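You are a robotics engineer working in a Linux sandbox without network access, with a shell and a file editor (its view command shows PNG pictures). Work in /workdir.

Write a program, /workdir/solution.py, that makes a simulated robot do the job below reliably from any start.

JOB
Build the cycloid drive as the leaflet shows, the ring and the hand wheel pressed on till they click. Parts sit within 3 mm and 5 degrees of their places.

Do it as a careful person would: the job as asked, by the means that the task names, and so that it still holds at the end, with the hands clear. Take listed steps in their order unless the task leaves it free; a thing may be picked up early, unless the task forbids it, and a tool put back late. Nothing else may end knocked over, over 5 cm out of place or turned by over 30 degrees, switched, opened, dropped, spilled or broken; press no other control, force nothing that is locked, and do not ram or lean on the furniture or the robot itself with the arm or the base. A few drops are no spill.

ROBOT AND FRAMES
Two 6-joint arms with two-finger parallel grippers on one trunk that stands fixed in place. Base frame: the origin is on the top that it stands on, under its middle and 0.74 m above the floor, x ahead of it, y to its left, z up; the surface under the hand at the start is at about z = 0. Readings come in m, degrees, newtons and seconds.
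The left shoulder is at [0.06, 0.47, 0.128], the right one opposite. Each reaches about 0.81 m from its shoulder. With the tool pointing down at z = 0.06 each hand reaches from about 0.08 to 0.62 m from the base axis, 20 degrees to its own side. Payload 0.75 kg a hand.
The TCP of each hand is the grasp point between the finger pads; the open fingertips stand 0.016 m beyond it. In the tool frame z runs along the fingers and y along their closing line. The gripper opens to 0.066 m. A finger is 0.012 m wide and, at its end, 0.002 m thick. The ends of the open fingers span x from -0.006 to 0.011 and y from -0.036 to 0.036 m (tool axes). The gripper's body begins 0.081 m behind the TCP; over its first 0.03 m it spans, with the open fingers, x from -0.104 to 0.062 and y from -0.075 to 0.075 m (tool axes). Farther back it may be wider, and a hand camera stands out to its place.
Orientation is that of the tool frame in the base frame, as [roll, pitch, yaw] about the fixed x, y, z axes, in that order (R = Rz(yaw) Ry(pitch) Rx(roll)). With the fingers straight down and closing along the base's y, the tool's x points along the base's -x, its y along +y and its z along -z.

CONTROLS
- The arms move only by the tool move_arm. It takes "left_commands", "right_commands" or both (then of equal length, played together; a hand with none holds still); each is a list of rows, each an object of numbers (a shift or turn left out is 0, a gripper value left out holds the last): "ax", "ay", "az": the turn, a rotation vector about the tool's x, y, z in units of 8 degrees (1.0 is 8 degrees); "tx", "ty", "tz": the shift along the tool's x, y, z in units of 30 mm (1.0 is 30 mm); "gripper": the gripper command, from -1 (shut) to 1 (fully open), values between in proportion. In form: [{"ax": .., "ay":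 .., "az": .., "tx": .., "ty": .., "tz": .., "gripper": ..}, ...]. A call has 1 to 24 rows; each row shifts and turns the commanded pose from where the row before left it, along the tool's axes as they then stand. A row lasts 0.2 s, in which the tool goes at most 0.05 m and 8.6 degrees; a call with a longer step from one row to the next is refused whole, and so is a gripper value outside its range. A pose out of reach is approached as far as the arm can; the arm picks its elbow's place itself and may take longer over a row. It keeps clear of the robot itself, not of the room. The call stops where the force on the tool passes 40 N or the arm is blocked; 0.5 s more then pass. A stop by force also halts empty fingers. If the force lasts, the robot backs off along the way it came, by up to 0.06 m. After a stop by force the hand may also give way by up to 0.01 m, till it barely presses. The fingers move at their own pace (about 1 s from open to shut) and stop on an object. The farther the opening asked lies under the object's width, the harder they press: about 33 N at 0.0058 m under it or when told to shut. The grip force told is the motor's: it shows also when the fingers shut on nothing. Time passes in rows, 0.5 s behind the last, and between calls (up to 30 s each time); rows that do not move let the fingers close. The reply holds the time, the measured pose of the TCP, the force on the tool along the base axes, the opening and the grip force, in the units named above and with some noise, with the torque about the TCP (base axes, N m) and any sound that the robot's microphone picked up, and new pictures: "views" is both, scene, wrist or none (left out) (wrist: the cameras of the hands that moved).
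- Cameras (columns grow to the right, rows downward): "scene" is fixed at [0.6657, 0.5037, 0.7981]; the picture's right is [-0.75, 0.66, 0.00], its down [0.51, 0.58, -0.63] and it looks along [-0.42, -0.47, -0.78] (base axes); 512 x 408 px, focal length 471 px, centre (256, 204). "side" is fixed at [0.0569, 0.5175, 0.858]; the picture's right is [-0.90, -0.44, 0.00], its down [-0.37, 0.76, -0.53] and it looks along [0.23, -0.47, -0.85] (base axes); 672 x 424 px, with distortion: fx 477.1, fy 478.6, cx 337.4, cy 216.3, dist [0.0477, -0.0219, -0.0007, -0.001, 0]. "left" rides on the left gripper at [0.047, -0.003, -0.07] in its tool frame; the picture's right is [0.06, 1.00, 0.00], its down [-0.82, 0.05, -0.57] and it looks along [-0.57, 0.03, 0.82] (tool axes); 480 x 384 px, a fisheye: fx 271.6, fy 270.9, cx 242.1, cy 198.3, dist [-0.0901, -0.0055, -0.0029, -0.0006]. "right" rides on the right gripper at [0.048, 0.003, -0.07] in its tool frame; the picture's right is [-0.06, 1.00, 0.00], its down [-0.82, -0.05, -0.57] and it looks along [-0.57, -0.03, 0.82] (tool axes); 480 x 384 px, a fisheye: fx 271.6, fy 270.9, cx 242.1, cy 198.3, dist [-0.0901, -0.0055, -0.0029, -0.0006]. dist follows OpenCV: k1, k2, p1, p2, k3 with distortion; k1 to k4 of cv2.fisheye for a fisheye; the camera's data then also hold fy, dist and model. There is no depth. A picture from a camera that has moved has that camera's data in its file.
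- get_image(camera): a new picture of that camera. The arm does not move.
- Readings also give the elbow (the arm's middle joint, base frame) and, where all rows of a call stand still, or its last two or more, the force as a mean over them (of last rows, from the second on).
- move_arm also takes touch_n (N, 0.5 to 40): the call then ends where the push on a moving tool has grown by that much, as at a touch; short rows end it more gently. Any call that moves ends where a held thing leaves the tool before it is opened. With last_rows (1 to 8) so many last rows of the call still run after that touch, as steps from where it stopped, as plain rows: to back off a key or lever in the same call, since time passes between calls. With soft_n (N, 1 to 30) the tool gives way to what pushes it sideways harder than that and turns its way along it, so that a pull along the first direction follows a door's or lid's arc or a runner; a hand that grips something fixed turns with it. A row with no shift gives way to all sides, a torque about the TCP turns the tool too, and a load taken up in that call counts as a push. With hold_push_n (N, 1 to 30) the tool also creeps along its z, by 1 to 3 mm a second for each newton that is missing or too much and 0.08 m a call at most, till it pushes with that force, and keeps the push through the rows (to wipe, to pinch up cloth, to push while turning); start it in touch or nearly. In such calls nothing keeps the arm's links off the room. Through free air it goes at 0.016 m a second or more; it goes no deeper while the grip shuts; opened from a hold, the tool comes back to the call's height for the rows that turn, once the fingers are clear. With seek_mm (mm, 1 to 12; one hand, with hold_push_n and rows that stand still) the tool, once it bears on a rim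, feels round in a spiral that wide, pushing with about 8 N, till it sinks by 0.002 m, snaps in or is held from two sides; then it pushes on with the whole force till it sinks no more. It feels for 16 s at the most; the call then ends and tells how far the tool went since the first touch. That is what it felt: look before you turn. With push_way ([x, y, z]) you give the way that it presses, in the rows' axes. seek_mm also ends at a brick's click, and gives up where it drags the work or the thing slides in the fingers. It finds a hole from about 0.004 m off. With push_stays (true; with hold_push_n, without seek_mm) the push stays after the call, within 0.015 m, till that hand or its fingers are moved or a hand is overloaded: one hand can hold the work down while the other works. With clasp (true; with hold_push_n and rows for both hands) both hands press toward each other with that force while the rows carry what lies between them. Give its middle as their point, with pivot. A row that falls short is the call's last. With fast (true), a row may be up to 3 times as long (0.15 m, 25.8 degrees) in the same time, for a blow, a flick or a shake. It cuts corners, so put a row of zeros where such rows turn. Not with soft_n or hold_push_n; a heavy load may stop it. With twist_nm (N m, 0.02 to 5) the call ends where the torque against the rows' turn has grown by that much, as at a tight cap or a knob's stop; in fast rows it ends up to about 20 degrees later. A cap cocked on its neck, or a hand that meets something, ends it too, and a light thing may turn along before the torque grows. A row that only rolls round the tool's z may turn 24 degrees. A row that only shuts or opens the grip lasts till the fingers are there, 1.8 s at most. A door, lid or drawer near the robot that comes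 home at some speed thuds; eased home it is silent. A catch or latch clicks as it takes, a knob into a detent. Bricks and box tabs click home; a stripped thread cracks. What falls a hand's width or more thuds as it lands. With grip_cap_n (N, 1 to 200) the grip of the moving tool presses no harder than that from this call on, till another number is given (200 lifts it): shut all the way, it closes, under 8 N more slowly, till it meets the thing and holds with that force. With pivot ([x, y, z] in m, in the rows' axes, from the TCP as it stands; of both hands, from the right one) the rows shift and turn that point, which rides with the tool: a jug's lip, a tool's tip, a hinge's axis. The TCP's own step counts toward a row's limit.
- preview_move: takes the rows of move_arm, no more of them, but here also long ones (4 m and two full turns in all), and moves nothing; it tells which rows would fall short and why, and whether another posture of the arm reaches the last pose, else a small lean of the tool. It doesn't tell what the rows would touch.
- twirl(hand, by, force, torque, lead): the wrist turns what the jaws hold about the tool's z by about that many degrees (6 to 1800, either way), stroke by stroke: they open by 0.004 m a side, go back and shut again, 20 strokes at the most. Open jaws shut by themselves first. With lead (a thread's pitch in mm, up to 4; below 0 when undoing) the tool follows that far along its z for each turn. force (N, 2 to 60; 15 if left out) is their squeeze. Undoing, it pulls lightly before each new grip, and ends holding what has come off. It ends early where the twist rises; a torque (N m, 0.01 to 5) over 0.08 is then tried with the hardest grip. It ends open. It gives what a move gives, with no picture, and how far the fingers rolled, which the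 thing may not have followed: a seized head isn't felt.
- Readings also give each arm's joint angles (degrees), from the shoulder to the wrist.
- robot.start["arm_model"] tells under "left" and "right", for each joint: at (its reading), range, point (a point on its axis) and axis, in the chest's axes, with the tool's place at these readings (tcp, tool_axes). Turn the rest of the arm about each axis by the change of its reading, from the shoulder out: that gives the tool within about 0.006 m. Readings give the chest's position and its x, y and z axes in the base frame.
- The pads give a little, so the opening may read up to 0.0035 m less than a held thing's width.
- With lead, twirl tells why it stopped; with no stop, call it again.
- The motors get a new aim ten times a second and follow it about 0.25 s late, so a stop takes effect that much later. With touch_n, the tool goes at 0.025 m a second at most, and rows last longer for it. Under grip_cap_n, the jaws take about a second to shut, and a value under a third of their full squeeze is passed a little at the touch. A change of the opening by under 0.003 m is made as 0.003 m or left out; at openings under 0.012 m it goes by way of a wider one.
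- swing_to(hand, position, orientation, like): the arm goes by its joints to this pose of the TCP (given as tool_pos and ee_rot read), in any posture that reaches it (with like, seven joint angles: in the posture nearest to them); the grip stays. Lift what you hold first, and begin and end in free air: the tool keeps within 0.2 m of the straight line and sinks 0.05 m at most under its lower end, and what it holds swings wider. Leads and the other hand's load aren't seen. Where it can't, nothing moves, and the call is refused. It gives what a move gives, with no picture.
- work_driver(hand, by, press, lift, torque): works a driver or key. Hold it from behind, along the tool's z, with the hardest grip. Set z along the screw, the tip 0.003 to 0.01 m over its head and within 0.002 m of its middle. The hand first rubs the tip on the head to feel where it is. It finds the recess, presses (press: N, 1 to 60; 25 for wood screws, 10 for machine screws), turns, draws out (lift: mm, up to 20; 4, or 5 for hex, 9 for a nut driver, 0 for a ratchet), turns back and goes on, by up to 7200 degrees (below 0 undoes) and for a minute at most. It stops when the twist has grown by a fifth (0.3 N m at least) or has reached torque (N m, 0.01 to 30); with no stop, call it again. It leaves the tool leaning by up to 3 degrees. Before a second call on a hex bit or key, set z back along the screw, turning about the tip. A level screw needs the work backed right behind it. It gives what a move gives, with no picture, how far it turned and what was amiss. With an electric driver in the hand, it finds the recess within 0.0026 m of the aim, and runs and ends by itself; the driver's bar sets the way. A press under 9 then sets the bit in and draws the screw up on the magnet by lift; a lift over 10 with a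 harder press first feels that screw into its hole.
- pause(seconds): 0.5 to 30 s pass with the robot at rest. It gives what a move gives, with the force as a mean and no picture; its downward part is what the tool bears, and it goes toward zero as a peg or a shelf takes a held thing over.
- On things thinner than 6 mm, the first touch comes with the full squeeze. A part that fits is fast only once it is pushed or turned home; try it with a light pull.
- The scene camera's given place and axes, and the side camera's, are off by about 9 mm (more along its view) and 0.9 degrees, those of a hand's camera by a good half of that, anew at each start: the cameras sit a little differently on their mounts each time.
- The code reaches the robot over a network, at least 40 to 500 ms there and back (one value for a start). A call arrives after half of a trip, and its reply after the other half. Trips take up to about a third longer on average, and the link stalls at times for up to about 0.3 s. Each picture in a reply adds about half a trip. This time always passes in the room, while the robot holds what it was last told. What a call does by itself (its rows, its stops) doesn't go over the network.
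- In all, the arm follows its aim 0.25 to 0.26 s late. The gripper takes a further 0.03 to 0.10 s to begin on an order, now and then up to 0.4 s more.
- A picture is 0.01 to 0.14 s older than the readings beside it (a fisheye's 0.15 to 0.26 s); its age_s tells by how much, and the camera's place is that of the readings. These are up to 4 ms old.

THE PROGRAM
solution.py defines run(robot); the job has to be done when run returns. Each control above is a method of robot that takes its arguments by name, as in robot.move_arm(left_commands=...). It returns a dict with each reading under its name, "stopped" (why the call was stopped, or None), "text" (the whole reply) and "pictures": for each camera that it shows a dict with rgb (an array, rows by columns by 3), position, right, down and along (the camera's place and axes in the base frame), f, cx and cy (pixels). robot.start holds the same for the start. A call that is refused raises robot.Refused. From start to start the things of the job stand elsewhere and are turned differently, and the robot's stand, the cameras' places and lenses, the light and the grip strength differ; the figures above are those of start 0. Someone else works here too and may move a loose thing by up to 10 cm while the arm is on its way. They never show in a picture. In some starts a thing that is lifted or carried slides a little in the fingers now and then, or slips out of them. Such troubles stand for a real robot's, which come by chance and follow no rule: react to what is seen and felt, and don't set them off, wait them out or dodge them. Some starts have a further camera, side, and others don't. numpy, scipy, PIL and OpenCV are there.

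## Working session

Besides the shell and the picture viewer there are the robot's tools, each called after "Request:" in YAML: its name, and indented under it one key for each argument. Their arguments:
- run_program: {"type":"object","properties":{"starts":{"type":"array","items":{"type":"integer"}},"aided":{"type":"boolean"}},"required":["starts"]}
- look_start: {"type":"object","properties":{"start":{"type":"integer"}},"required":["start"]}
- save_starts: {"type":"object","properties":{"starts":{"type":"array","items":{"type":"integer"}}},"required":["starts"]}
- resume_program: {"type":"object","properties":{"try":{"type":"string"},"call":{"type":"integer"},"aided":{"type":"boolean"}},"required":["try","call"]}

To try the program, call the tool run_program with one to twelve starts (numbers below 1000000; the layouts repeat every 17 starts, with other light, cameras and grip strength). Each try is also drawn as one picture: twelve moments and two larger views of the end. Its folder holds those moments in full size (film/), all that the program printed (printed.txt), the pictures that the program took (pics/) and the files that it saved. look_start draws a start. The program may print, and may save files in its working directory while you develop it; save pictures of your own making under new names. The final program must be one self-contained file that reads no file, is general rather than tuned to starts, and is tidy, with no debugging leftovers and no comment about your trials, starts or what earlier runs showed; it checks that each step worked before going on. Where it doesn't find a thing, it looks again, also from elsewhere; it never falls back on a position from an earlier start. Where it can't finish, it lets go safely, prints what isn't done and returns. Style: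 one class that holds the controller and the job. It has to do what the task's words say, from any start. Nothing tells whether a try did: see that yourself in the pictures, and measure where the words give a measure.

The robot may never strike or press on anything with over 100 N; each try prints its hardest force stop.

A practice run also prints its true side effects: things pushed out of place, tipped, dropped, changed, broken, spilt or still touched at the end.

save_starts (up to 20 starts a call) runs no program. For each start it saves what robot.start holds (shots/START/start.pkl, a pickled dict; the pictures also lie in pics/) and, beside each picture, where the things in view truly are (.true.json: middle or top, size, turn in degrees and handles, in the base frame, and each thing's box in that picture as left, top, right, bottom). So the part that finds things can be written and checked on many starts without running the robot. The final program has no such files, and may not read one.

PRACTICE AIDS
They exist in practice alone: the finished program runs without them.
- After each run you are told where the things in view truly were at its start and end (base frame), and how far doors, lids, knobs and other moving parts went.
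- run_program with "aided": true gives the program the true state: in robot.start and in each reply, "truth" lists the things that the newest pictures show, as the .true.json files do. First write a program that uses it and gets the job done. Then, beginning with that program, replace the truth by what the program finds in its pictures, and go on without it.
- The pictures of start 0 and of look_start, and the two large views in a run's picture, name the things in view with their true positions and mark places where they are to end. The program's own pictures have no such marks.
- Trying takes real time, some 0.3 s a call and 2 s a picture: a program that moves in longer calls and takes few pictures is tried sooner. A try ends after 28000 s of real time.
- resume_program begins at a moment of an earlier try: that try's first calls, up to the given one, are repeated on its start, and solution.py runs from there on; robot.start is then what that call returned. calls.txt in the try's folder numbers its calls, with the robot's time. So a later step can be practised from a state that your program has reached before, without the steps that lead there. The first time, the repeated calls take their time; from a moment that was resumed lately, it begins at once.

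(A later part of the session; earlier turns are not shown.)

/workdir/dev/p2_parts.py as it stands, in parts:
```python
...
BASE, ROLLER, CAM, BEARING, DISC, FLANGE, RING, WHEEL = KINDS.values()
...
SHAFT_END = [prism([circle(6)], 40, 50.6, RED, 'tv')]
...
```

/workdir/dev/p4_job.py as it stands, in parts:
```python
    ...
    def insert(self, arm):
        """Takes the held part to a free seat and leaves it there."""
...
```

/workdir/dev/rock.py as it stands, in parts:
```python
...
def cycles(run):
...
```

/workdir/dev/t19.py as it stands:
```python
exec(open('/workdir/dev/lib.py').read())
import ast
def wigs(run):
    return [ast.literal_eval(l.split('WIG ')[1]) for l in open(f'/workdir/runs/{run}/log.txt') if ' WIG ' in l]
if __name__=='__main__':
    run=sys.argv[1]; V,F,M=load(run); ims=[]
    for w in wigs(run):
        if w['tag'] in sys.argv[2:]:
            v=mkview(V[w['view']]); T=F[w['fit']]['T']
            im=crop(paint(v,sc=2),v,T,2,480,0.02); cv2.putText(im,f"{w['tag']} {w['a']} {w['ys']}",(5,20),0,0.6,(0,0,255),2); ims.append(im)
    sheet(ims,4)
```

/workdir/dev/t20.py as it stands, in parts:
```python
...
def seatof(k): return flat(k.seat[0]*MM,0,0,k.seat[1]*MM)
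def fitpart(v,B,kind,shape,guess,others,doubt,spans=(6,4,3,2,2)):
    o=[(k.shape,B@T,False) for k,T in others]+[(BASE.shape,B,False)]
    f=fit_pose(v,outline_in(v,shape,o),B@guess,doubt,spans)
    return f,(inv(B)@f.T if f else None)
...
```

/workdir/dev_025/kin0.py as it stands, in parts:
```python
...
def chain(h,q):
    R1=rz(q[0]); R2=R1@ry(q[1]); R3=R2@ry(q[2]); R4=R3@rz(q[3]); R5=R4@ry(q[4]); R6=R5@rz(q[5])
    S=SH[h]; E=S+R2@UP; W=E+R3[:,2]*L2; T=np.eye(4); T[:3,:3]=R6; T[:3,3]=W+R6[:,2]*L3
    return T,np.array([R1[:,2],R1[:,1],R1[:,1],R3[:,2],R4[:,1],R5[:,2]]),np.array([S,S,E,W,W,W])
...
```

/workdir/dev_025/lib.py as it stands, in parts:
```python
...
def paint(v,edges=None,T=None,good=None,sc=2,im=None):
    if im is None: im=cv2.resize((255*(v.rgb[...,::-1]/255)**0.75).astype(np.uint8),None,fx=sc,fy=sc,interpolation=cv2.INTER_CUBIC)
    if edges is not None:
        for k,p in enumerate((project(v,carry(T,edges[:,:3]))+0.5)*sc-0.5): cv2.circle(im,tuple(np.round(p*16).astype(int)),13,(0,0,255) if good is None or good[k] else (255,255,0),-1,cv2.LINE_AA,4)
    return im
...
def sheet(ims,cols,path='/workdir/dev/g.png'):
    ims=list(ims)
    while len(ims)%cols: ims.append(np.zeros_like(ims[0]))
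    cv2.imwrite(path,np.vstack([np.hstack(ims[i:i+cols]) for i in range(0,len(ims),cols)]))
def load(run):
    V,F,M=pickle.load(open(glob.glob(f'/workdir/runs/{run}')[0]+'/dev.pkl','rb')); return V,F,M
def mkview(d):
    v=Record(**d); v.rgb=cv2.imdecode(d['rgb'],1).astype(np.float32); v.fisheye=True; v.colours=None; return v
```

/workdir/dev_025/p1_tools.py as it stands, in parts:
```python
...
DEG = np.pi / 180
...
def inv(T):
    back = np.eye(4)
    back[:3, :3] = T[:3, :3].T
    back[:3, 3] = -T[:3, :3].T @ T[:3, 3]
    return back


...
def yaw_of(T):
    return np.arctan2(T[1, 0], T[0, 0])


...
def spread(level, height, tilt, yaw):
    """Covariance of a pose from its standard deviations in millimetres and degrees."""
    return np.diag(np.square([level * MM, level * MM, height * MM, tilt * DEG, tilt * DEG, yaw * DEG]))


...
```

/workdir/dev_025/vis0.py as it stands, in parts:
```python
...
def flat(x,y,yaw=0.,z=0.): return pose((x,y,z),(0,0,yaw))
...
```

```bash
cd /workdir; cat > dev/t27.py <<'E'
exec(open('/workdir/dev/t20.py').read().split("if __name__=='__main__':\n  out")[0])
sys.path.insert(0,'/workdir/dev'); from rock import cycles
rows=[]
for run in sorted(glob.glob(f'runs/{sys.argv[1]}_start*')):
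    V,F,M=load(run[5:])
    for c in cycles(run):
        c['m']=[]
        for t in c['throws']:
            g=[]
            for vid,fid in t['views']:
                v=mkview(V[vid]); B=F[fid]['T']
                fd,D=fitpart(v,B,DISC,DISC.shape,seatof(DISC),[(RING,seatof(RING)),(FLANGE,seatof(FLANGE))],spread(1.5,.1,.1,5),(7,5,3,2,2))
                fs,S=fitpart(v,B,CAM,SHAFT_END,flat(),[],spread(1,.05,.05,.1),(5,3,2,2))
                u=inv(B)[:2,3]; u/=np.linalg.norm(u)
                g.append(np.r_[D[:2,3]*1e3,S[:2,3]*1e3,u,yaw_of(D)/DEG,fd.share,fs.share])
            c['m'].append(np.array(g))
        rows.append(c)
pickle.dump(rows,open(f'dev/rock_{sys.argv[1]}.pkl','wb'))
E
python3 dev/t27.py 033; cat > dev/t28.py <<'E'
import pickle,numpy as np,sys
np.set_printoptions(precision=2,suppress=True,linewidth=170)
rows=pickle.load(open('dev/rock_033.pkl','rb')); DEG=np.pi/180
rot=lambda a,p:np.array([[np.cos(a),np.sin(a)],[-np.sin(a),np.cos(a)]])@p
for rock in (13,20,30):
    X=[];y=[];R=[]
    for c in rows:
        if c['rock']!=rock: continue
        th=np.mean([t['ys'][0]-t['rocked'] for t in c['throws']]+[c['ys'][0]]); f=[]
        for t,m in zip(c['throws'],c['m']):
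            a=t['rocked']*DEG; f+=[*rot(a,m[:,:2].mean(0)),*rot(a,m[:,2:4].mean(0)),m[:,6].mean()]
        X.append(f);y.append(th);R.append(c['run'][-3:])
    X=np.array(X);y=np.array(y);R=np.array(R)
    dt=(X[:,1]+X[:,6])/2; st=(X[:,3]+X[:,8])/2; dr=(X[:,0]-X[:,5])/2; sr=(X[:,2]-X[:,7])/2; yw=(X[:,4]+X[:,9])/2
    ang=(np.arctan2(X[:,1]-X[:,3],X[:,0]-X[:,2])+np.arctan2(X[:,6]-X[:,8],X[:,5]-X[:,7]))/2/DEG
    print('rock',rock,'means',X.mean(0),'sd y %.1f'%y.std())
    for name,fs in dict(tang=[(dt-st)/3.5/DEG],ang=[ang],ds=[dt/3.5/DEG,st/3.5/DEG],dsr=[dt/3.5/DEG,st/3.5/DEG,dr/3.5/DEG,sr/3.5/DEG],tr=[(dt-st)/3.5/DEG,(dr-sr)/3.5/DEG],yaw=[yw],ty=[(dt-st)/3.5/DEG,yw],all=[(dt-st)/3.5/DEG,(dr-sr)/3.5/DEG,yw],d=[dt/3.5/DEG]).items():
        A=np.array(fs).T; k=np.linalg.lstsq(A,y,rcond=None)[0]; e=A@k-y
        print('  %-5s'%name,k,'rms %.2f mean %.2f max %.1f'%(np.sqrt((e**2).mean()),e.mean(),abs(e).max()),'by run',np.array([e[R==r].mean() for r in sorted(set(R))]))
E
python3 dev/t28.py; grep -A40 "STOPPED 609" runs/033_start163/log.txt | grep -v "stops so far" | cut -c1-200; sed -n '597,612p' runs/033_start163/calls.txt | cut -c1-200
```

```text
rock 13 means [ 3.14 -0.42 -0.06  0.01  1.1   3.17  0.56 -0.01  0.05  0.47] sd y 4.3
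  tang  [1.06] rms 1.70 mean -0.26 max 4.4 by run [ 0.13 -0.85  1.44 -0.74 -0.28 -1.31 -0.39 -0.05]
  ang   [0.98] rms 1.67 mean -0.25 max 4.5 by run [ 0.22 -0.76  1.37 -0.84 -0.32 -1.38 -0.31  0.01]
  ds    [ 1.05 -0.88] rms 1.66 mean -0.19 max 4.2 by run [ 0.36 -0.88  1.51 -0.86  0.32 -1.42 -0.4  -0.12]
  dsr   [ 1.06 -0.89 -0.01 -0.36] rms 1.54 mean -0.01 max 4.0 by run [ 0.84 -0.96  0.96 -0.7   0.42 -0.78 -0.1   0.23]
  tr    [1.04 0.31] rms 1.66 mean -0.21 max 4.5 by run [ 0.35 -0.7   1.27 -0.83 -0.43 -1.25 -0.3   0.23]
  yaw   [-0.09] rms 4.45 mean -1.08 max 9.9 by run [ 0.7  -3.47  4.54 -2.99 -3.3   1.25 -0.77 -4.6 ]
  ty    [1.08 0.4 ] rms 1.64 mean 0.07 max 4.4 by run [ 0.35 -0.2   1.6  -0.36 -0.01 -0.97  0.06  0.08]
  all   [1.06 0.21 0.32] rms 1.62 mean 0.04 max 4.5 by run [ 0.46 -0.23  1.45 -0.49 -0.16 -1.    0.03  0.24]
  d     [0.83] rms 2.29 mean -0.04 max 5.6 by run [ 1.38 -1.42  2.35 -1.74  2.14 -1.37 -0.5  -1.18]
rock 20 means [ 3.16 -0.58 -0.08 -0.    1.02  3.14  0.54 -0.03  0.04 -0.14] sd y 4.4
  tang  [1.03] rms 1.70 mean -0.65 max 4.9 by run [-0.99 -1.07  1.72 -1.76 -0.21 -0.56 -1.32 -1.01]
  ang   [0.94] rms 1.59 mean -0.52 max 5.0 by run [-0.6  -1.04  1.61 -1.57 -0.12 -0.43 -1.26 -0.75]
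  ds    [ 1.03 -0.98] rms 1.70 mean -0.64 max 4.8 by run [-0.96 -1.07  1.74 -1.82 -0.06 -0.64 -1.29 -1.01]
  dsr   [ 0.96 -0.82  0.38 -0.76] rms 1.35 mean -0.16 max 4.4 by run [ 0.6  -0.97  1.36 -1.21  0.29 -0.09 -1.16 -0.11]
  tr    [0.94 0.58] rms 1.44 mean -0.24 max 5.1 by run [ 0.41 -1.22  1.34 -1.4  -0.12 -0.05 -0.73 -0.16]
  yaw   [-3.4] rms 3.47 mean -1.51 max 7.8 by run [-0.51 -1.59 -0.6  -1.59 -1.07 -2.61 -2.93 -1.18]
  ty    [1.08 0.34] rms 1.69 mean -0.53 max 5.2 by run [-1.02 -0.9   1.92 -1.72 -0.14 -0.35 -1.07 -0.98]
  all   [ 0.93  0.58 -0.09] rms 1.44 mean -0.27 max 5.0 by run [ 0.43 -1.27  1.28 -1.4  -0.14 -0.1  -0.79 -0.15]
  d     [0.85] rms 2.54 mean -0.29 max 6.1 by run [-0.3  -0.53  1.95 -2.56  2.52 -2.04 -0.39 -0.94]
rock 30 means [ 3.2  -0.6  -0.04 -0.01 -0.5   3.14  0.69 -0.07  0.12  0.19] sd y 3.5
  tang  [1.03] rms 1.30 mean -0.18 max 4.5 by run [-0.08 -0.51 -1.12  0.41 -0.12 -0.31 -0.98  1.24]
  ang   [0.94] rms 1.27 mean -0.13 max 4.7 by run [ 0.13 -0.56 -1.25  0.41  0.07 -0.13 -0.97  1.24]
  ds    [ 1.05 -0.97] rms 1.29 mean -0.12 max 4.5 by run [ 0.01 -0.49 -1.13  0.52  0.22 -0.44 -0.94  1.31]
  dsr   [ 0.92 -1.    0.69 -0.41] rms 1.20 mean -0.05 max 4.6 by run [-0.21 -0.53 -0.93  0.45  0.24  0.12 -0.54  1.01]
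  tr    [0.97 0.31] rms 1.25 mean -0.12 max 4.8 by run [ 0.24 -0.6  -1.34  0.29  0.18 -0.08 -0.89  1.23]
  yaw   [-3.48] rms 2.56 mean 0.49 max 5.6 by run [ 1.37 -1.24 -2.56  2.26  2.01  0.   -0.15  2.24]
  ty    [1.07 0.25] rms 1.29 mean -0.23 max 4.5 by run [-0.18 -0.52 -1.04  0.33 -0.26 -0.32 -0.96  1.12]
  all   [1.1  0.56 1.04] rms 1.20 mean -0.25 max 4.9 by run [ 0.06 -0.72 -1.18 -0.14 -0.14  0.07 -0.7   0.73]
  d     [0.72] rms 2.42 mean 0.49 max 6.2 by run [ 0.64 -1.19 -1.46  2.11  3.26 -1.33  0.55  1.34]
  STOPPED 609 stopped in row 16 (left hand): the force on the tool passed its limit at 40 N (the readings are from after the stop); the commanded pose is now the measured one
  TEXT 609 stopped in row 16 (left hand): the force on the tool passed its limit at 40 N (the readings are from after the stop); the commanded pose is now the measured one
[609 1130s] TROUBLE the left arm was stopped: stopped in row 16 (left hand): the force on the tool passed its limit at 40 N (the readings are from after the stop); the commanded pose is now the measur
[612 1134s] CHECKPOINT
[613 1135s]   fit#182 acc base v143 0.54/259 d [-0.21  0.51 -0.5  -0.19  0.01  0.06] [345.7  19.8  -0.5] yaw 87.3 tilt 0.2 TRUE [347.  24.   0.] yaw 88.0 tilt 0
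[613 1135s]   fit#183 acc base v143 0.54/259 d [-0.21  0.51 -0.5  -0.19  0.01  0.06] [345.7  19.8  -0.5] yaw 87.3 tilt 0.2 TRUE [347.  24.   0.] yaw 88.0 tilt 0
[613 1135s]   fit#184 insp ring v143 0.17/405 d [ 0.6  -0.17 -1.03 -0.1   0.37  4.09] [346.2  20.   26.5] yaw 40.0 tilt 0.3 TRUE [348.  24.  89.] yaw -67.0 tilt 3
[613 1135s] INSPECT ring None
[616 1143s]   fit#185 acc base v144 0.47/243 d [ 0.09 -0.42  0.26  0.09 -0.09 -0.21] [346.1  19.8   0.3] yaw 87.1 tilt 0.1 TRUE [347.  24.   0.] yaw 88.0 tilt 0
[616 1143s]   fit#186 acc base v144 0.47/243 d [ 0.09 -0.42  0.26  0.09 -0.09 -0.21] [346.1  19.8   0.3] yaw 87.1 tilt 0.1 TRUE [347.  24.   0.] yaw 88.0 tilt 0
[616 1143s]   fit#187 insp ring v144 0.14/386 d [-1.04  0.07 -0.77  0.23 -0.04  2.  ] [345.3  19.3  27.5] yaw 37.7 tilt 0.4 TRUE [348.  33.  87.] yaw 59.0 tilt 3
[616 1143s] INSPECT ring None
[619 1150s]   fit#188 acc base v145 0.54/267 d [ 0.79  0.09 -0.45  0.19 -0.06  0.31] [346.1  20.6  -0.4] yaw 87.4 tilt 0.2 TRUE [347.  24.   0.] yaw 88.0 tilt 0
[619 1150s]   fit#189 acc base v145 0.54/267 d [ 0.79  0.09 -0.45  0.19 -0.06  0.31] [346.1  20.6  -0.4] yaw 87.4 tilt 0.2 TRUE [347.  24.   0.] yaw 88.0 tilt 0
[619 1150s]   fit#190 insp ring v145 0.14/450 d [-0.29  0.79  0.09 -0.13 -0.09 -4.65] [345.5  21.1  27.7] yaw 31.3 tilt 0.0 TRUE [324.  20.  61.] yaw -53.0 tilt 20
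[619 1150s] INSPECT ring None
[623 1161s]   fit#191 acc base v146 0.53/274 d [-0.94 -0.25  0.24 -0.01 -0.29 -0.07] [346.3  19.7   0.2] yaw 87.3 tilt 0.3 TRUE [347.  24.   0.] yaw 88.0 tilt 0
[623 1161s]   fit#192 acc base v146 0.53/274 d [-0.94 -0.25  0.24 -0.01 -0.29 -0.07] [346.3  19.7   0.2] yaw 87.3 tilt 0.3 TRUE [347.  24.   0.] yaw 88.0 tilt 0
[623 1161s]   fit#193 insp ring v146 0.15/448 d [-0.26  0.84  1.01  0.07 -0.28  3.64] [345.6  20.1  29.3] yaw 39.5 tilt 0.5 TRUE [351.  51.  62.] yaw 168.0 tilt 21
[623 1161s] INSPECT ring None
[623 1161s] TROUBLE the ring is not at its seat in ['finish', 'finish']
[626 1166s] CHECKPOINT
[626 1166s] EXAMINE ring [346.34  19.67] from v147
597 1106.5 s move_arm
598 1107.5 s move_arm
599 1109.6 s move_arm
600 1110.4 s move_arm
601 1112.9 s move_arm
602 1113.7 s move_arm
603 1116.5 s move_arm
604 1117.4 s move_arm
605 1120.8 s move_arm
606 1121.6 s move_arm
607 1125.2 s move_arm
608 1126.1 s move_arm
609 1129.8 s move_arm
610 1132.2 s move_arm
611 1133.0 s swing_to
612 1133.9 s move_arm
```

```bash
cd /workdir; awk '/^\[626/,/CYCLE/' runs/033_start163/log.txt | grep -v "stops so far\|settle\|fit#" | cut -c1-220 | head -50; python3 - <<'E'
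exec(open('/workdir/dev/lib.py').read())
V,F,M=load('033_start163')
for m in M:
    if 595<=m[0]<=612: print(m[0],m[1],(chain(m[1],m[4])[0][:3,3]*1e3).round(1),np.round(m[4]/DEG,1),m[7],m[8])
print()
for m in M:
    if np.abs(m[7]).max()>12: print(m[0],m[1],(chain(m[1],m[4])[0][:3,3]*1e3).round(1),np.round(m[4]/DEG,1),m[7],m[8])
sheet([paint(mkview(V[i]),sc=1) for i in (139,140,141,142,143,144,145,147)],4)
E
```

```text
[626 1166s] CHECKPOINT
[626 1166s] EXAMINE ring [346.34  19.67] from v147
[636 1190s] EXAMINED None cpu 3 [([0.352, 0.052, 0.097], 21)]
[680 1261s] EXAMINE ring [ 394.71 -192.43] from v164
[690 1286s] EXAMINED None cpu 0 []
[690 1286s] EXAMINE ring [ 112.43 -270.43] from v167
[700 1308s] EXAMINED None cpu 0 []
[700 1308s] EXAMINE ring [409.57  89.86] from v170
[713 1340s] EXAMINED None cpu 1 [([0.378, 0.149, 0.072], 45)]
[713 1340s] EXAMINE ring [ 19.57 305.29] from v173
  TEXT 723 right hand out of reach, approached as far as the arm can: row 20 (row 20: the arm would meet the robot's body; short by 0.002 m and 7.0 degrees)
  TEXT 724 right hand out of reach, approached as far as the arm can: row 1 (row 1: the arm would meet the robot's body; short by 0.003 m and 7.0 degrees)
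[726 1369s] EXAMINED None cpu 0 []
[726 1369s] EXAMINE ring [-110.43  498.43] from v176
[726 1369s] EXAMINED None cpu 0 []
[726 1369s] EXAMINE ring [ 249.86 -173.86] from v176
  TEXT 727 right hand out of reach, approached as far as the arm can: row 13 (row 13: the arm would meet the robot's body; short by 0.037 m and 4.0 degrees)
  TEXT 728 right hand out of reach, approached as far as the arm can: row 1 (row 1: the arm would meet the robot's body; short by 0.006 m and 0.0 degrees)
[737 1391s] EXAMINED None cpu 0 []
[737 1391s] TROUBLE a ring is still missing in ['find_missing']
[740 1395s] CHECKPOINT
[740 1395s] EXAMINE ring [346.07  19.86] from v179
[750 1419s] EXAMINED None cpu 1 []
  TEXT 754 heard: thud
[797 1492s] EXAMINE ring [335.29 353.57] from v196
[809 1518s] EXAMINED ('[343.3 358.4   3.3] yaw 43.2 tilt 0.8', array([-0.01,  0.  ,  1.  ])) cpu 10 [([0.342, 0.364, 0.003], 0)]
[809 1518s] RESCUE cost 0.0002410168397278758
[809 1518s] PICK ring left cost 0.0 [343.3 358.4   3.3] yaw 43.2 tilt 0.8 lean 0 to [343. 358.   3.]
[816 1543s]   lower hand push 5: [-1.34  0.6  -5.4 ] F [1.3, 0.3, 0.2] 
[821 1550s] picked True 0.0166
[821 1550s] SETDOWN ring
[828 1565s]   lower ring push 4: [ 1.28  0.4  -0.18] F [0.0, 1.6, 1.6] 
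  TEXT 833 taken
[833 1571s] SET [200.8  39.    0. ] yaw 43.3 tilt 0.0 TRUE [202.  41.   0.] yaw 146.0 tilt 0
[833 1571s] PICK ring left cost 0.2 [200.8  39.    0. ] yaw 43.3 tilt 0.0 lean 0 to [346.  20.  29.]
[841 1584s]   lower hand push 5: [ 0.27 -0.07 -4.59] F [0.4, 1.4, -0.8] 
[845 1590s] picked True 0.0166
[852 1603s]   lower ring push 5: [-0.05  0.17 -5.5 ] F [0.3, -0.8, -1.0] 
[853 1604s]   lower ring push 3: [0.07 0.01 1.89] F [-0.9, 3.3, 7.5] 
[858 1611s] INSPECT ring [-0.3 -0.2  1.6] yaw 0.1 tilt 0.1
[861 1617s] INSPECT ring [-0.3 -0.1  1.8] yaw 0.0 tilt 0.3
  TEXT 875 heard: snap
[881 1651s] INSPECT ring [-0.1  0.   1.5] yaw 0.3 tilt 0.5
[884 1658s] INSPECT ring [-0.1  0.2  0.9] yaw 0.2 tilt 0.3
[884 1658s] DONE ring True TRUE [347.  24.  28.] yaw -169.0 tilt 0 cam TRUE [347.  28.  10.] yaw 88.0 tilt 0 base TRUE [347.  24.   0.] yaw 88.0 tilt 0
[884 1658s] CHECKPOINT
[884 1658s] CYCLE {'rock': 20, 'play': 3.5, 'ys': (0, 3, 1)}
595 left [346.2  23.7  56.9] [-59.1  39.9  62.5   4.9  78.  124.9] [1.1, -0.2, 0.0] [0.02, -0.06, -0.01]
596 left [346.9  22.7  41.1] [-59.1  41.2  63.1   4.8  76.3 125. ] [1.6, -2.3, 0.5] [0.09, 0.05, 0.01]
597 left [346.5  22.9  41.1] [-59.1  41.2  63.1   4.7  76.5 125. ] [-0.6, -0.8, 0.7] [-0.06, -0.09, 0.0]
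599 left [346.   24.   40.7] [-58.9  41.1  63.4   4.4  76.4 125.2] [1.8, -1.9, 7.4] [0.14, -0.05, -0.05]
601 left [346.3  24.4  41. ] [-58.7  41.   63.5   3.9  76.3 125.6] [3.3, -2.1, 9.8] [0.12, -0.17, -0.13]
603 left [346.3  24.7  40.2] [-58.3  40.8  64.1   3.   75.7 126.1] [5.7, -3.0, 12.0] [0.18, -0.12, -0.19]
605 left [346.3  24.9  40.1] [-58.1  40.5  64.5   2.3  75.2 126.4] [6.7, -7.2, 18.1] [0.59, -0.19, -0.15]
607 left [346.2  25.1  39.9] [-57.8  40.4  64.7   1.5  75.  126.9] [8.0, -8.0, 21.3] [0.67, -0.16, -0.17]
609 left [345.6  24.9  40.4] [-57.7  40.   65.4   0.9  74.3 127.7] [0.8, -1.2, 6.4] [0.29, 0.0, 0.0]
610 left [346.5  23.9 101.4] [-57.7  36.7  59.5   1.1  82.4 127.2] [-2.0, 1.8, -1.9] [-0.06, -0.07, -0.01]

605 left [346.3  24.9  40.1] [-58.1  40.5  64.5   2.3  75.2 126.4] [6.7, -7.2, 18.1] [0.59, -0.19, -0.15]
607 left [346.2  25.1  39.9] [-57.8  40.4  64.7   1.5  75.  126.9] [8.0, -8.0, 21.3] [0.67, -0.16, -0.17]
873 left [345.9  24.6  39.6] [-58.1  40.7  64.3   2.1  75.4 126.4] [4.2, -2.0, 13.2] [0.04, -0.01, -0.19]
875 left [346.2  24.4  39.2] [-57.9  40.5  64.6   1.6  74.9 126.6] [6.6, -9.5, 17.2] [0.55, -0.1, -0.14]
1835 left [347.2  21.7  69. ] [-58.4  40.   59.7   2.7  80.8  95.1] [4.4, -2.3, 14.1] [0.15, -0.14, 0.04]
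```

View /workdir/dev/g.png

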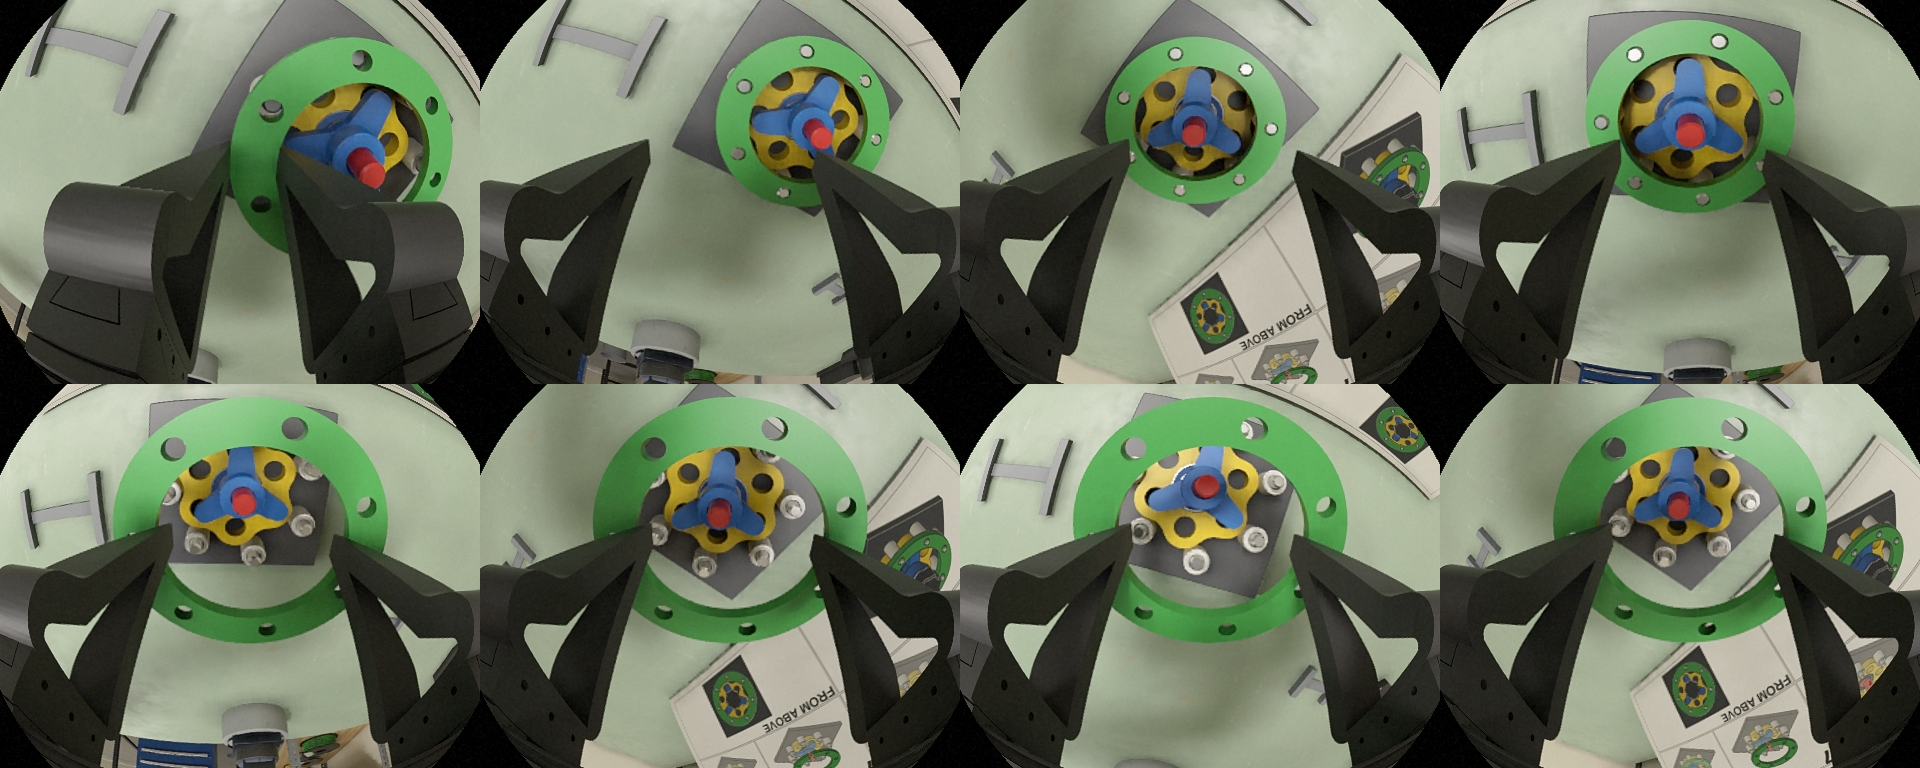

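```bash
cd /workdir; cat > dev/t29.py <<'E'
import pickle,numpy as np,sys
np.set_printoptions(precision=2,suppress=True,linewidth=170)
rows=pickle.load(open(f'dev/rock_{sys.argv[1]}.pkl','rb')); DEG=np.pi/180
rot=lambda a,p:np.array([[np.cos(a),np.sin(a)],[-np.sin(a),np.cos(a)]])@p
for c in rows:
    th=np.mean([t['ys'][0]-t['rocked'] for t in c['throws']]+[c['ys'][0]]); L=[];S=[];e=0
    for t,m in zip(c['throws'],c['m']):
        a=(t['rocked']+th)*DEG; p=rot(a,m[:,:2].mean(0)-m[:,2:4].mean(0))-[3.5,0]; L.append(p); S.append(rot(a,m[:,2:4].mean(0))); e+=p[1]/7/DEG
    if c['rock']==int(sys.argv[2]) or abs(e)>2.8: print(c['run'][-3:],c['rock'],'th %5.1f err %5.1f'%(th,e),'lags',*L,'|%.2f %.2f|'%tuple(np.linalg.norm(L,axis=1)),'s',*S,'discyaw',np.array([m[:,6].mean() for m in c['m']]),'***'*(abs(e)>2.5))
E
python3 dev/t29.py 033 30; cat > dev/clicks.py <<'E'
exec(open('/workdir/dev/lib.py').read())
import re,os
for run in sorted(glob.glob('runs/02[1-4]_start*')+glob.glob('runs/03[23]_start*')):
    L=open(run+'/log.txt').read().split('\n'); out=[]; n=None
    for l in L:
        m=re.match(r'\[(\d+) \d+s\]\s+(settle|lower hand)',l)
        if m: n=int(m.group(1)); k=m.group(2)
        m=re.match(r'  TEXT (\d+) heard: .*(snap|click)',l)
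        if m: out.append('%s%d'%('R' if k=='settle' else 'W',(int(m.group(1))-n+(k!='settle'))//2))
    print(run[5:8]+run[-4:],*out,end=' | ')
E
python3 dev/clicks.py
```

```text
021t125 R4 | 021t126 R4 W2 | 021t127 | 021t128 | 021t129 | 021t130 R4 | 021t131 R4 W3 | 021t132 R3 W3 | 022t133 R4 W3 | 022t134 R3 W3 | 022t135 R3 W3 | 022t136 R4 W3 | 022t137 R4 W3 | 022t138 R4 W2 | 022t139 R5 W3 | 022t140 R3 W3 | 022t141 R3 W3 | 022t142 R3 W2 | 022t143 R3 W3 | 022t144 R5 W4 | 023t134 R3 W3 | 023t135 R3 W3 | 023t136 R4 W3 | 023t138 R4 R0 | 023t140 R3 W3 | 023t141 R3 W2 | 023t143 | 023t144 | 024t145 R4 W3 | 024t146 R4 W3 | 024t147 R4 W3 | 024t148 R4 W3 | 024t149 R3 W3 | 024t150 R4 W2 | 024t151 R3 W3 | 024t152 R3 W2 | 024t153 R4 W2 | 024t154 R4 W3 | 024t155 R4 W3 | 024t156 R4 W3 | 032t147 R3 | 032t150 R5 | 032t155 R3 | 032t207 R4 | 033t157 R5 W2 | 033t158 R3 W2 | 033t159 R4 W3 | 033t160 R3 W3 | 033t161 R4 W3 | 033t162 R4 W4 | 033t163 R4 W3 | 033t164 R3 W3 | Traceback (most recent call last):
  File "/workdir/dev/t29.py", line 9, in <module>
    if c['rock']==int(sys.argv[2]) or abs(e)>2.8: print(c['run'][-3:],c['rock'],'th %5.1f err %5.1f'%(th,e),'lags',*L,'|%.2f %.2f|'%tuple(np.linalg.norm(L,axis=1)),'s',*S,'discyaw',np.array([m[:,6].mean() for m in c['m']]),'***'*(abs(e)>2.5))
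                                                                                                                                                                                                                               ~~~~~^^~~~~~~~~~~~
TypeError: can't multiply sequence by non-int of type 'numpy.bool'
```

```bash
cd /workdir; sed -i "s/'\*\*\*'\*(abs(e)>2.5)/'***'*int(abs(e)>2.5)/" dev/t29.py; python3 dev/t29.py 033 30
```

```text
157 30 th   0.0 err  -1.0 lags [-0.13 -0.67] [-0.34  0.54] |0.68 0.64| s [-0.1  -0.12] [0.31 0.26] discyaw [-0.44  0.01] 
157 30 th  -6.0 err  -0.8 lags [-0.24 -0.67] [-0.42  0.58] |0.71 0.71| s [-0.09  0.03] [0.33 0.2 ] discyaw [0.08 0.97] 
157 30 th  -0.7 err   1.5 lags [-0.2  -0.44] [-0.11  0.63] |0.49 0.64| s [-0.09 -0.19] [0.1  0.14] discyaw [-0.9   0.18] 
157 30 th   7.3 err  -0.0 lags [-0.22 -0.59] [-0.43  0.59] |0.63 0.73| s [0.06 0.06] [0.35 0.09] discyaw [-2.48 -0.95] 
158 30 th   0.7 err   0.2 lags [-0.37 -0.57] [-0.26  0.59] |0.68 0.64| s [0.05 0.28] [-0.33 -0.09] discyaw [-1.26  0.39] 
158 30 th   3.0 err   0.2 lags [-0.34 -0.61] [-0.4   0.63] |0.70 0.74| s [-0.06 -0.02] [0.04 0.01] discyaw [-0.48 -0.44] 
158 30 th   3.7 err  -1.3 lags [-0.22 -0.67] [-0.32  0.52] |0.71 0.61| s [-0.28 -0.04] [-0.12  0.21] discyaw [-0.33 -0.76] 
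158 30 th   2.3 err  -0.5 lags [-0.41 -0.64] [-0.19  0.58] |0.76 0.61| s [-0.23 -0.12] [-0.37 -0.25] discyaw [-0.21  0.38] 
159 13 th  -6.7 err   4.2 lags [-0.13 -0.08] [-0.23  0.59] |0.16 0.64| s [-0.02 -0.1 ] [-0.08 -0.11] discyaw [ 0.48 -0.27] ***
159 30 th  -4.3 err   0.3 lags [-0.4  -0.52] [-0.29  0.56] |0.65 0.63| s [0.22 0.17] [-0.26  0.05] discyaw [-0.09  1.27] 
159 20 th -10.0 err   4.4 lags [-0.19 -0.12] [-0.28  0.66] |0.23 0.72| s [-0.   -0.15] [-0.07 -0.23] discyaw [2.41 1.04] ***
159 30 th   6.0 err  -1.2 lags [-0.3  -0.66] [-0.34  0.51] |0.73 0.62| s [-0.02 -0.15] [-0.18  0.04] discyaw [-0.23 -0.31] 
159 30 th  -0.7 err   1.0 lags [-0.23 -0.52] [-0.05  0.64] |0.57 0.64| s [ 0.03 -0.09] [-0.21 -0.18] discyaw [0.22 1.21] 
159 30 th   6.0 err  -4.1 lags [-0.34 -0.65] [-0.17  0.15] |0.74 0.23| s [ 0.   -0.18] [-0.2   0.27] discyaw [-0.23  0.02] ***
160 30 th  -0.3 err  -0.1 lags [-0.36 -0.51] [-0.24  0.5 ] |0.63 0.56| s [0.38 0.03] [0.04 0.08] discyaw [-0.88  0.83] 
160 30 th  -7.0 err   0.7 lags [-0.26 -0.59] [-0.15  0.68] |0.65 0.70| s [0.25 0.07] [-0.06  0.27] discyaw [0.19 0.99] 
160 30 th   1.0 err  -0.4 lags [-0.43 -0.5 ] [-0.38  0.46] |0.66 0.60| s [ 0.37 -0.06] [0.07 0.27] discyaw [-0.93  0.11] 
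160 30 th  -1.7 err   1.1 lags [-0.09 -0.62] [-0.22  0.76] |0.62 0.79| s [-0.19 -0.07] [-0.08  0.23] discyaw [-0.56 -0.36] 
161 30 th   3.0 err  -0.1 lags [-0.3  -0.49] [-0.35  0.48] |0.58 0.59| s [0.1  0.34] [0.02 0.01] discyaw [-1.95  0.55] 
161 30 th  -6.0 err   0.1 lags [-0.21 -0.57] [-0.38  0.59] |0.61 0.70| s [-0.01  0.31] [-0.29  0.35] discyaw [-0.19  0.41] 
161 30 th  -0.7 err  -0.1 lags [-0.35 -0.56] [-0.5   0.54] |0.66 0.74| s [-0.11  0.22] [0.05 0.47] discyaw [-0.75 -0.47] 
161 30 th   2.0 err  -0.4 lags [-0.41 -0.44] [-0.52  0.39] |0.60 0.65| s [0.17 0.36] [0.18 0.09] discyaw [-1.95  0.7 ] 
162 30 th  -1.0 err  -0.3 lags [-0.18 -0.67] [-0.21  0.63] |0.69 0.66| s [-0.06 -0.22] [0.05 0.09] discyaw [0.14 0.11] 
162 13 th   0.0 err  -3.7 lags [-0.23 -0.62] [-0.23  0.17] |0.66 0.28| s [-0.12 -0.2 ] [0.17 0.02] discyaw [2.7  2.21] ***
162 30 th  -1.0 err  -0.3 lags [-0.23 -0.69] [-0.17  0.66] |0.73 0.68| s [-0.08 -0.34] [-0.03 -0.13] discyaw [0.77 0.67] 
162 30 th  -0.3 err  -1.0 lags [-0.06 -0.76] [-0.3   0.64] |0.76 0.71| s [-0.26 -0.19] [0.01 0.17] discyaw [ 0.12 -0.35] 
162 30 th   2.0 err   0.4 lags [-0.2  -0.59] [-0.33  0.64] |0.62 0.72| s [ 0.   -0.08] [-0.04 -0.08] discyaw [-1.21 -0.07] 
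163 30 th  -1.0 err  -1.5 lags [-0.28 -0.72] [-0.27  0.53] |0.77 0.60| s [-0.21  0.13] [-0.36 -0.01] discyaw [0.26 0.79] 
163 20 th  -4.7 err  -3.6 lags [-0.42 -0.68] [-0.54  0.24] |0.80 0.59| s [-0.27  0.07] [-0.28  0.02] discyaw [2.54 1.15] ***
163 30 th  -6.3 err  -1.9 lags [-0.38 -0.63] [-0.32  0.39] |0.73 0.51| s [-0.16 -0.03] [-0.28  0.04] discyaw [1.39 1.96] 
163 30 th   3.0 err  -1.8 lags [-0.08 -0.69] [-0.25  0.46] |0.69 0.53| s [-0.21  0.3 ] [-0.29  0.21] discyaw [-1.23 -0.42] 
163 30 th  -2.0 err   0.9 lags [-0.32 -0.57] [-0.27  0.68] |0.66 0.73| s [-0.11 -0.06] [-0.39 -0.13] discyaw [0.32 0.92] 
164 30 th   2.0 err   2.7 lags [-0.32 -0.26] [-0.31  0.59] |0.41 0.67| s [-0.17 -0.44] [-0.02  0.28] discyaw [-1.29 -0.8 ] ***
164 30 th  -2.0 err   0.4 lags [-0.18 -0.65] [-0.19  0.71] |0.68 0.73| s [-0.03  0.16] [-0.1   0.27] discyaw [-0.99 -0.3 ] 
164 30 th   1.0 err   0.9 lags [-0.2  -0.57] [-0.26  0.69] |0.61 0.73| s [-0.22 -0.37] [-0.11  0.21] discyaw [-0.04 -0.82] 
164 30 th  -0.3 err   0.8 lags [-0.06 -0.6 ] [-0.12  0.7 ] |0.60 0.71| s [-0.28 -0.02] [-0.16  0.26] discyaw [-0.93 -0.37] 
```

```bash
cd /workdir; for s in 157 158 159 160 161 162 163 164; do echo == $s; awk '/PICK wheel/{p=1} p' runs/033_start$s/log.txt | grep "lower wheel\|INSPECT\|TURNED\|DONE\|TROUBLE\|heard" | sed -e 's/F \[[^]]*\]//' -e 's/TRUE \[[^]]*\]//g' -e 's/tilt 0 *$//' | cut -c1-140; done
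```

```text
== 157
[1472 2723s]   lower wheel push 5: [ 0.45 -0.1  -4.8 ]   yaw -90.0 
[1477 2731s] INSPECT wheel [-0.2  0.1  0.3] yaw 0.9 tilt 0.3
[1480 2736s] INSPECT wheel [-0.2  0.1  0.8] yaw 0.4 tilt 0.1
  TEXT 1489 heard: snap
[1494 2760s] INSPECT wheel [-0.  -0.4  0. ] yaw 1.1 tilt 0.1
[1497 2767s] INSPECT wheel [-0.3 -0.4  0.3] yaw 1.7 tilt 0.1
[1497 2767s] DONE wheel True  yaw -46.0 tilt 0 cam  yaw -89.0 tilt 0 base  yaw -92.0 
== 158
[1480 2892s]   lower wheel push 5: [-0.82  0.03 -4.43]   yaw 87.0 tilt 1
[1485 2899s] INSPECT wheel [ 0.3 -0.   0.5] yaw -1.1 tilt 0.5
[1488 2906s] INSPECT wheel [-0.1  0.2  0.2] yaw -1.1 tilt 0.5
  TEXT 1499 heard: snap
[1504 2938s] INSPECT wheel [ 0.1 -0.3 -0.4] yaw 0.4 tilt 0.3
[1507 2944s] INSPECT wheel [-0.1 -0.2  0.2] yaw 0.2 tilt 0.0
[1507 2944s] DONE wheel True  yaw -139.0 tilt 0 cam  yaw 87.0 tilt 0 base  yaw 86.0 
== 159
[1568 2885s]   lower wheel push 5: [-0.12 -0.15 -6.07]   yaw -165.0 
[1573 2892s] INSPECT wheel [0.1 0.1 0.5] yaw 0.7 tilt 0.3
[1576 2896s] INSPECT wheel [-0.1 -0.1  0.8] yaw 0.6 tilt 0.2
  TEXT 1587 heard: snap
[1592 2924s] INSPECT wheel [-0.2 -0.4  0.1] yaw 0.8 tilt 0.3
[1595 2930s] INSPECT wheel [-0.2 -0.4 -0.1] yaw 0.8 tilt 0.0
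[1595 2930s] DONE wheel True  yaw -124.0 tilt 0 cam  yaw -165.0 tilt 0 base  yaw -170.0 
== 160
[1606 3242s]   lower wheel push 5: [-0.39 -0.   -5.25]   yaw -79.0 tilt 3
[1611 3250s] INSPECT wheel [ 0.2  0.2 -0.1] yaw -1.1 tilt 0.3
[1614 3254s] INSPECT wheel [ 0.3 -0.1  0.5] yaw 0.5 tilt 0.0
  TEXT 1630 heard: snap
[1635 3296s] INSPECT wheel [ 0.1 -0.3 -0.1] yaw -0.1 tilt 0.2
[1638 3303s] INSPECT wheel [-0.  -0.1 -0.3] yaw -0.9 tilt 0.2
[1638 3303s] DONE wheel True  yaw -167.0 tilt 0 cam  yaw -79.0 tilt 0 base  yaw -77.0 
== 161
[1531 3129s]   lower wheel push 5: [ 1.43  0.39 -0.88]   yaw 175.0 tilt 3
[1541 3146s]   lower wheel push 5: [ 1.96  0.19 -0.53]   yaw 174.0 tilt 4
[1549 3160s]   lower wheel push 5: [ 2.19  0.1  -0.52]   yaw 172.0 tilt 4
[1550 3163s] TROUBLE the wheel does not go on in ['add_part', 'insert']
[1559 3179s]   lower wheel push 4: [ 3.18  0.08 -0.28]   yaw 171.0 
[1589 3231s]   lower wheel push 5: [ 0.98  0.57 -1.08]   yaw 171.0 tilt 1
[1597 3245s]   lower wheel push 5: [ 2.07  0.13 -2.13]   yaw 171.0 
[1605 3259s]   lower wheel push 5: [ 0.33  0.54 -5.22]   yaw 171.0 
[1610 3268s] INSPECT wheel [-0.2 -0.1  0.7] yaw 0.6 tilt 0.3
[1613 3273s] INSPECT wheel [-0.1  0.   0.8] yaw -0.4 tilt 0.0
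  TEXT 1625 heard: snap
[1630 3306s] INSPECT wheel [-0.3 -0.3  0.1] yaw 0.2 tilt 0.1
[1633 3313s] INSPECT wheel [-0.2 -0.   0.1] yaw -0.4 tilt 0.1
[1633 3313s] DONE wheel True  yaw 84.0 tilt 0 cam  yaw 171.0 tilt 0 base  yaw 175.0 
== 162
[1460 2477s]   lower wheel push 5: [-0.22 -0.13 -5.88]   yaw -81.0 tilt 1
[1465 2484s] INSPECT wheel [-0.3 -0.   0.8] yaw -2.4 tilt 0.3
[1468 2490s] INSPECT wheel [-0.1  0.2  0.3] yaw -1.6 tilt 0.3
  TEXT 1481 heard: snap
[1486 2520s] INSPECT wheel [-0.4 -0.1 -0.1] yaw -2.0 tilt 0.2
[1489 2525s] INSPECT wheel [-0.5  0.1 -0.2] yaw -1.5 tilt 0.3
[1489 2525s] DONE wheel True  yaw -128.0 tilt 0 cam  yaw -81.0 tilt 0 base  yaw -81.0 
== 163
[1811 3407s]   lower wheel push 5: [-0.37  0.2  -4.6 ]   yaw 87.0 
[1816 3415s] INSPECT wheel [ 0.5 -0.3  0.8] yaw -1.6 tilt 0.2
[1820 3423s] INSPECT wheel [-0.1 -0.1  0. ] yaw -0.8 tilt 0.5
  TEXT 1835 heard: snap
[1840 3461s] INSPECT wheel [ 0.1 -0.3  0.1] yaw 0.4 tilt 0.1
[1843 3467s] INSPECT wheel [ 0.1 -0.3  0. ] yaw 0.7 tilt 0.0
[1856 3487s] TURNED {'kind': 'wheel', 'turns': [-1.7], 'ys': (-3, 2, 3), 'roll': -43.9, 'lean': 0}
[1857 3488s] INSPECT wheel [ 0.1 -0.4  0.2] yaw -2.4 tilt 0.2
[1860 3494s] INSPECT wheel [ 0.1 -0.2  0.1] yaw -2.0 tilt 0.2
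[1860 3494s] DONE wheel True  yaw 41.0 tilt 0 cam  yaw 85.0 tilt 0 base  yaw 88.0 
== 164
[1462 2929s]   lower wheel push 5: [ 0.32  0.27 -6.23]   yaw -78.0 
[1467 2938s] INSPECT wheel [0.8 1.  0.5] yaw -0.5 tilt 0.0
[1470 2942s] INSPECT wheel [0.2 0.4 0.7] yaw -0.4 tilt 0.1
  TEXT 1482 heard: snap
[1487 2974s] INSPECT wheel [-0.4 -0.2 -0.3] yaw -0.1 tilt 0.2
[1490 2981s] INSPECT wheel [-0.3 -0.1  0.1] yaw -1.0 tilt 0.1
[1490 2981s] DONE wheel True  yaw 101.0 tilt 0 cam  yaw -79.0 tilt 0 base  yaw -78.0 
```

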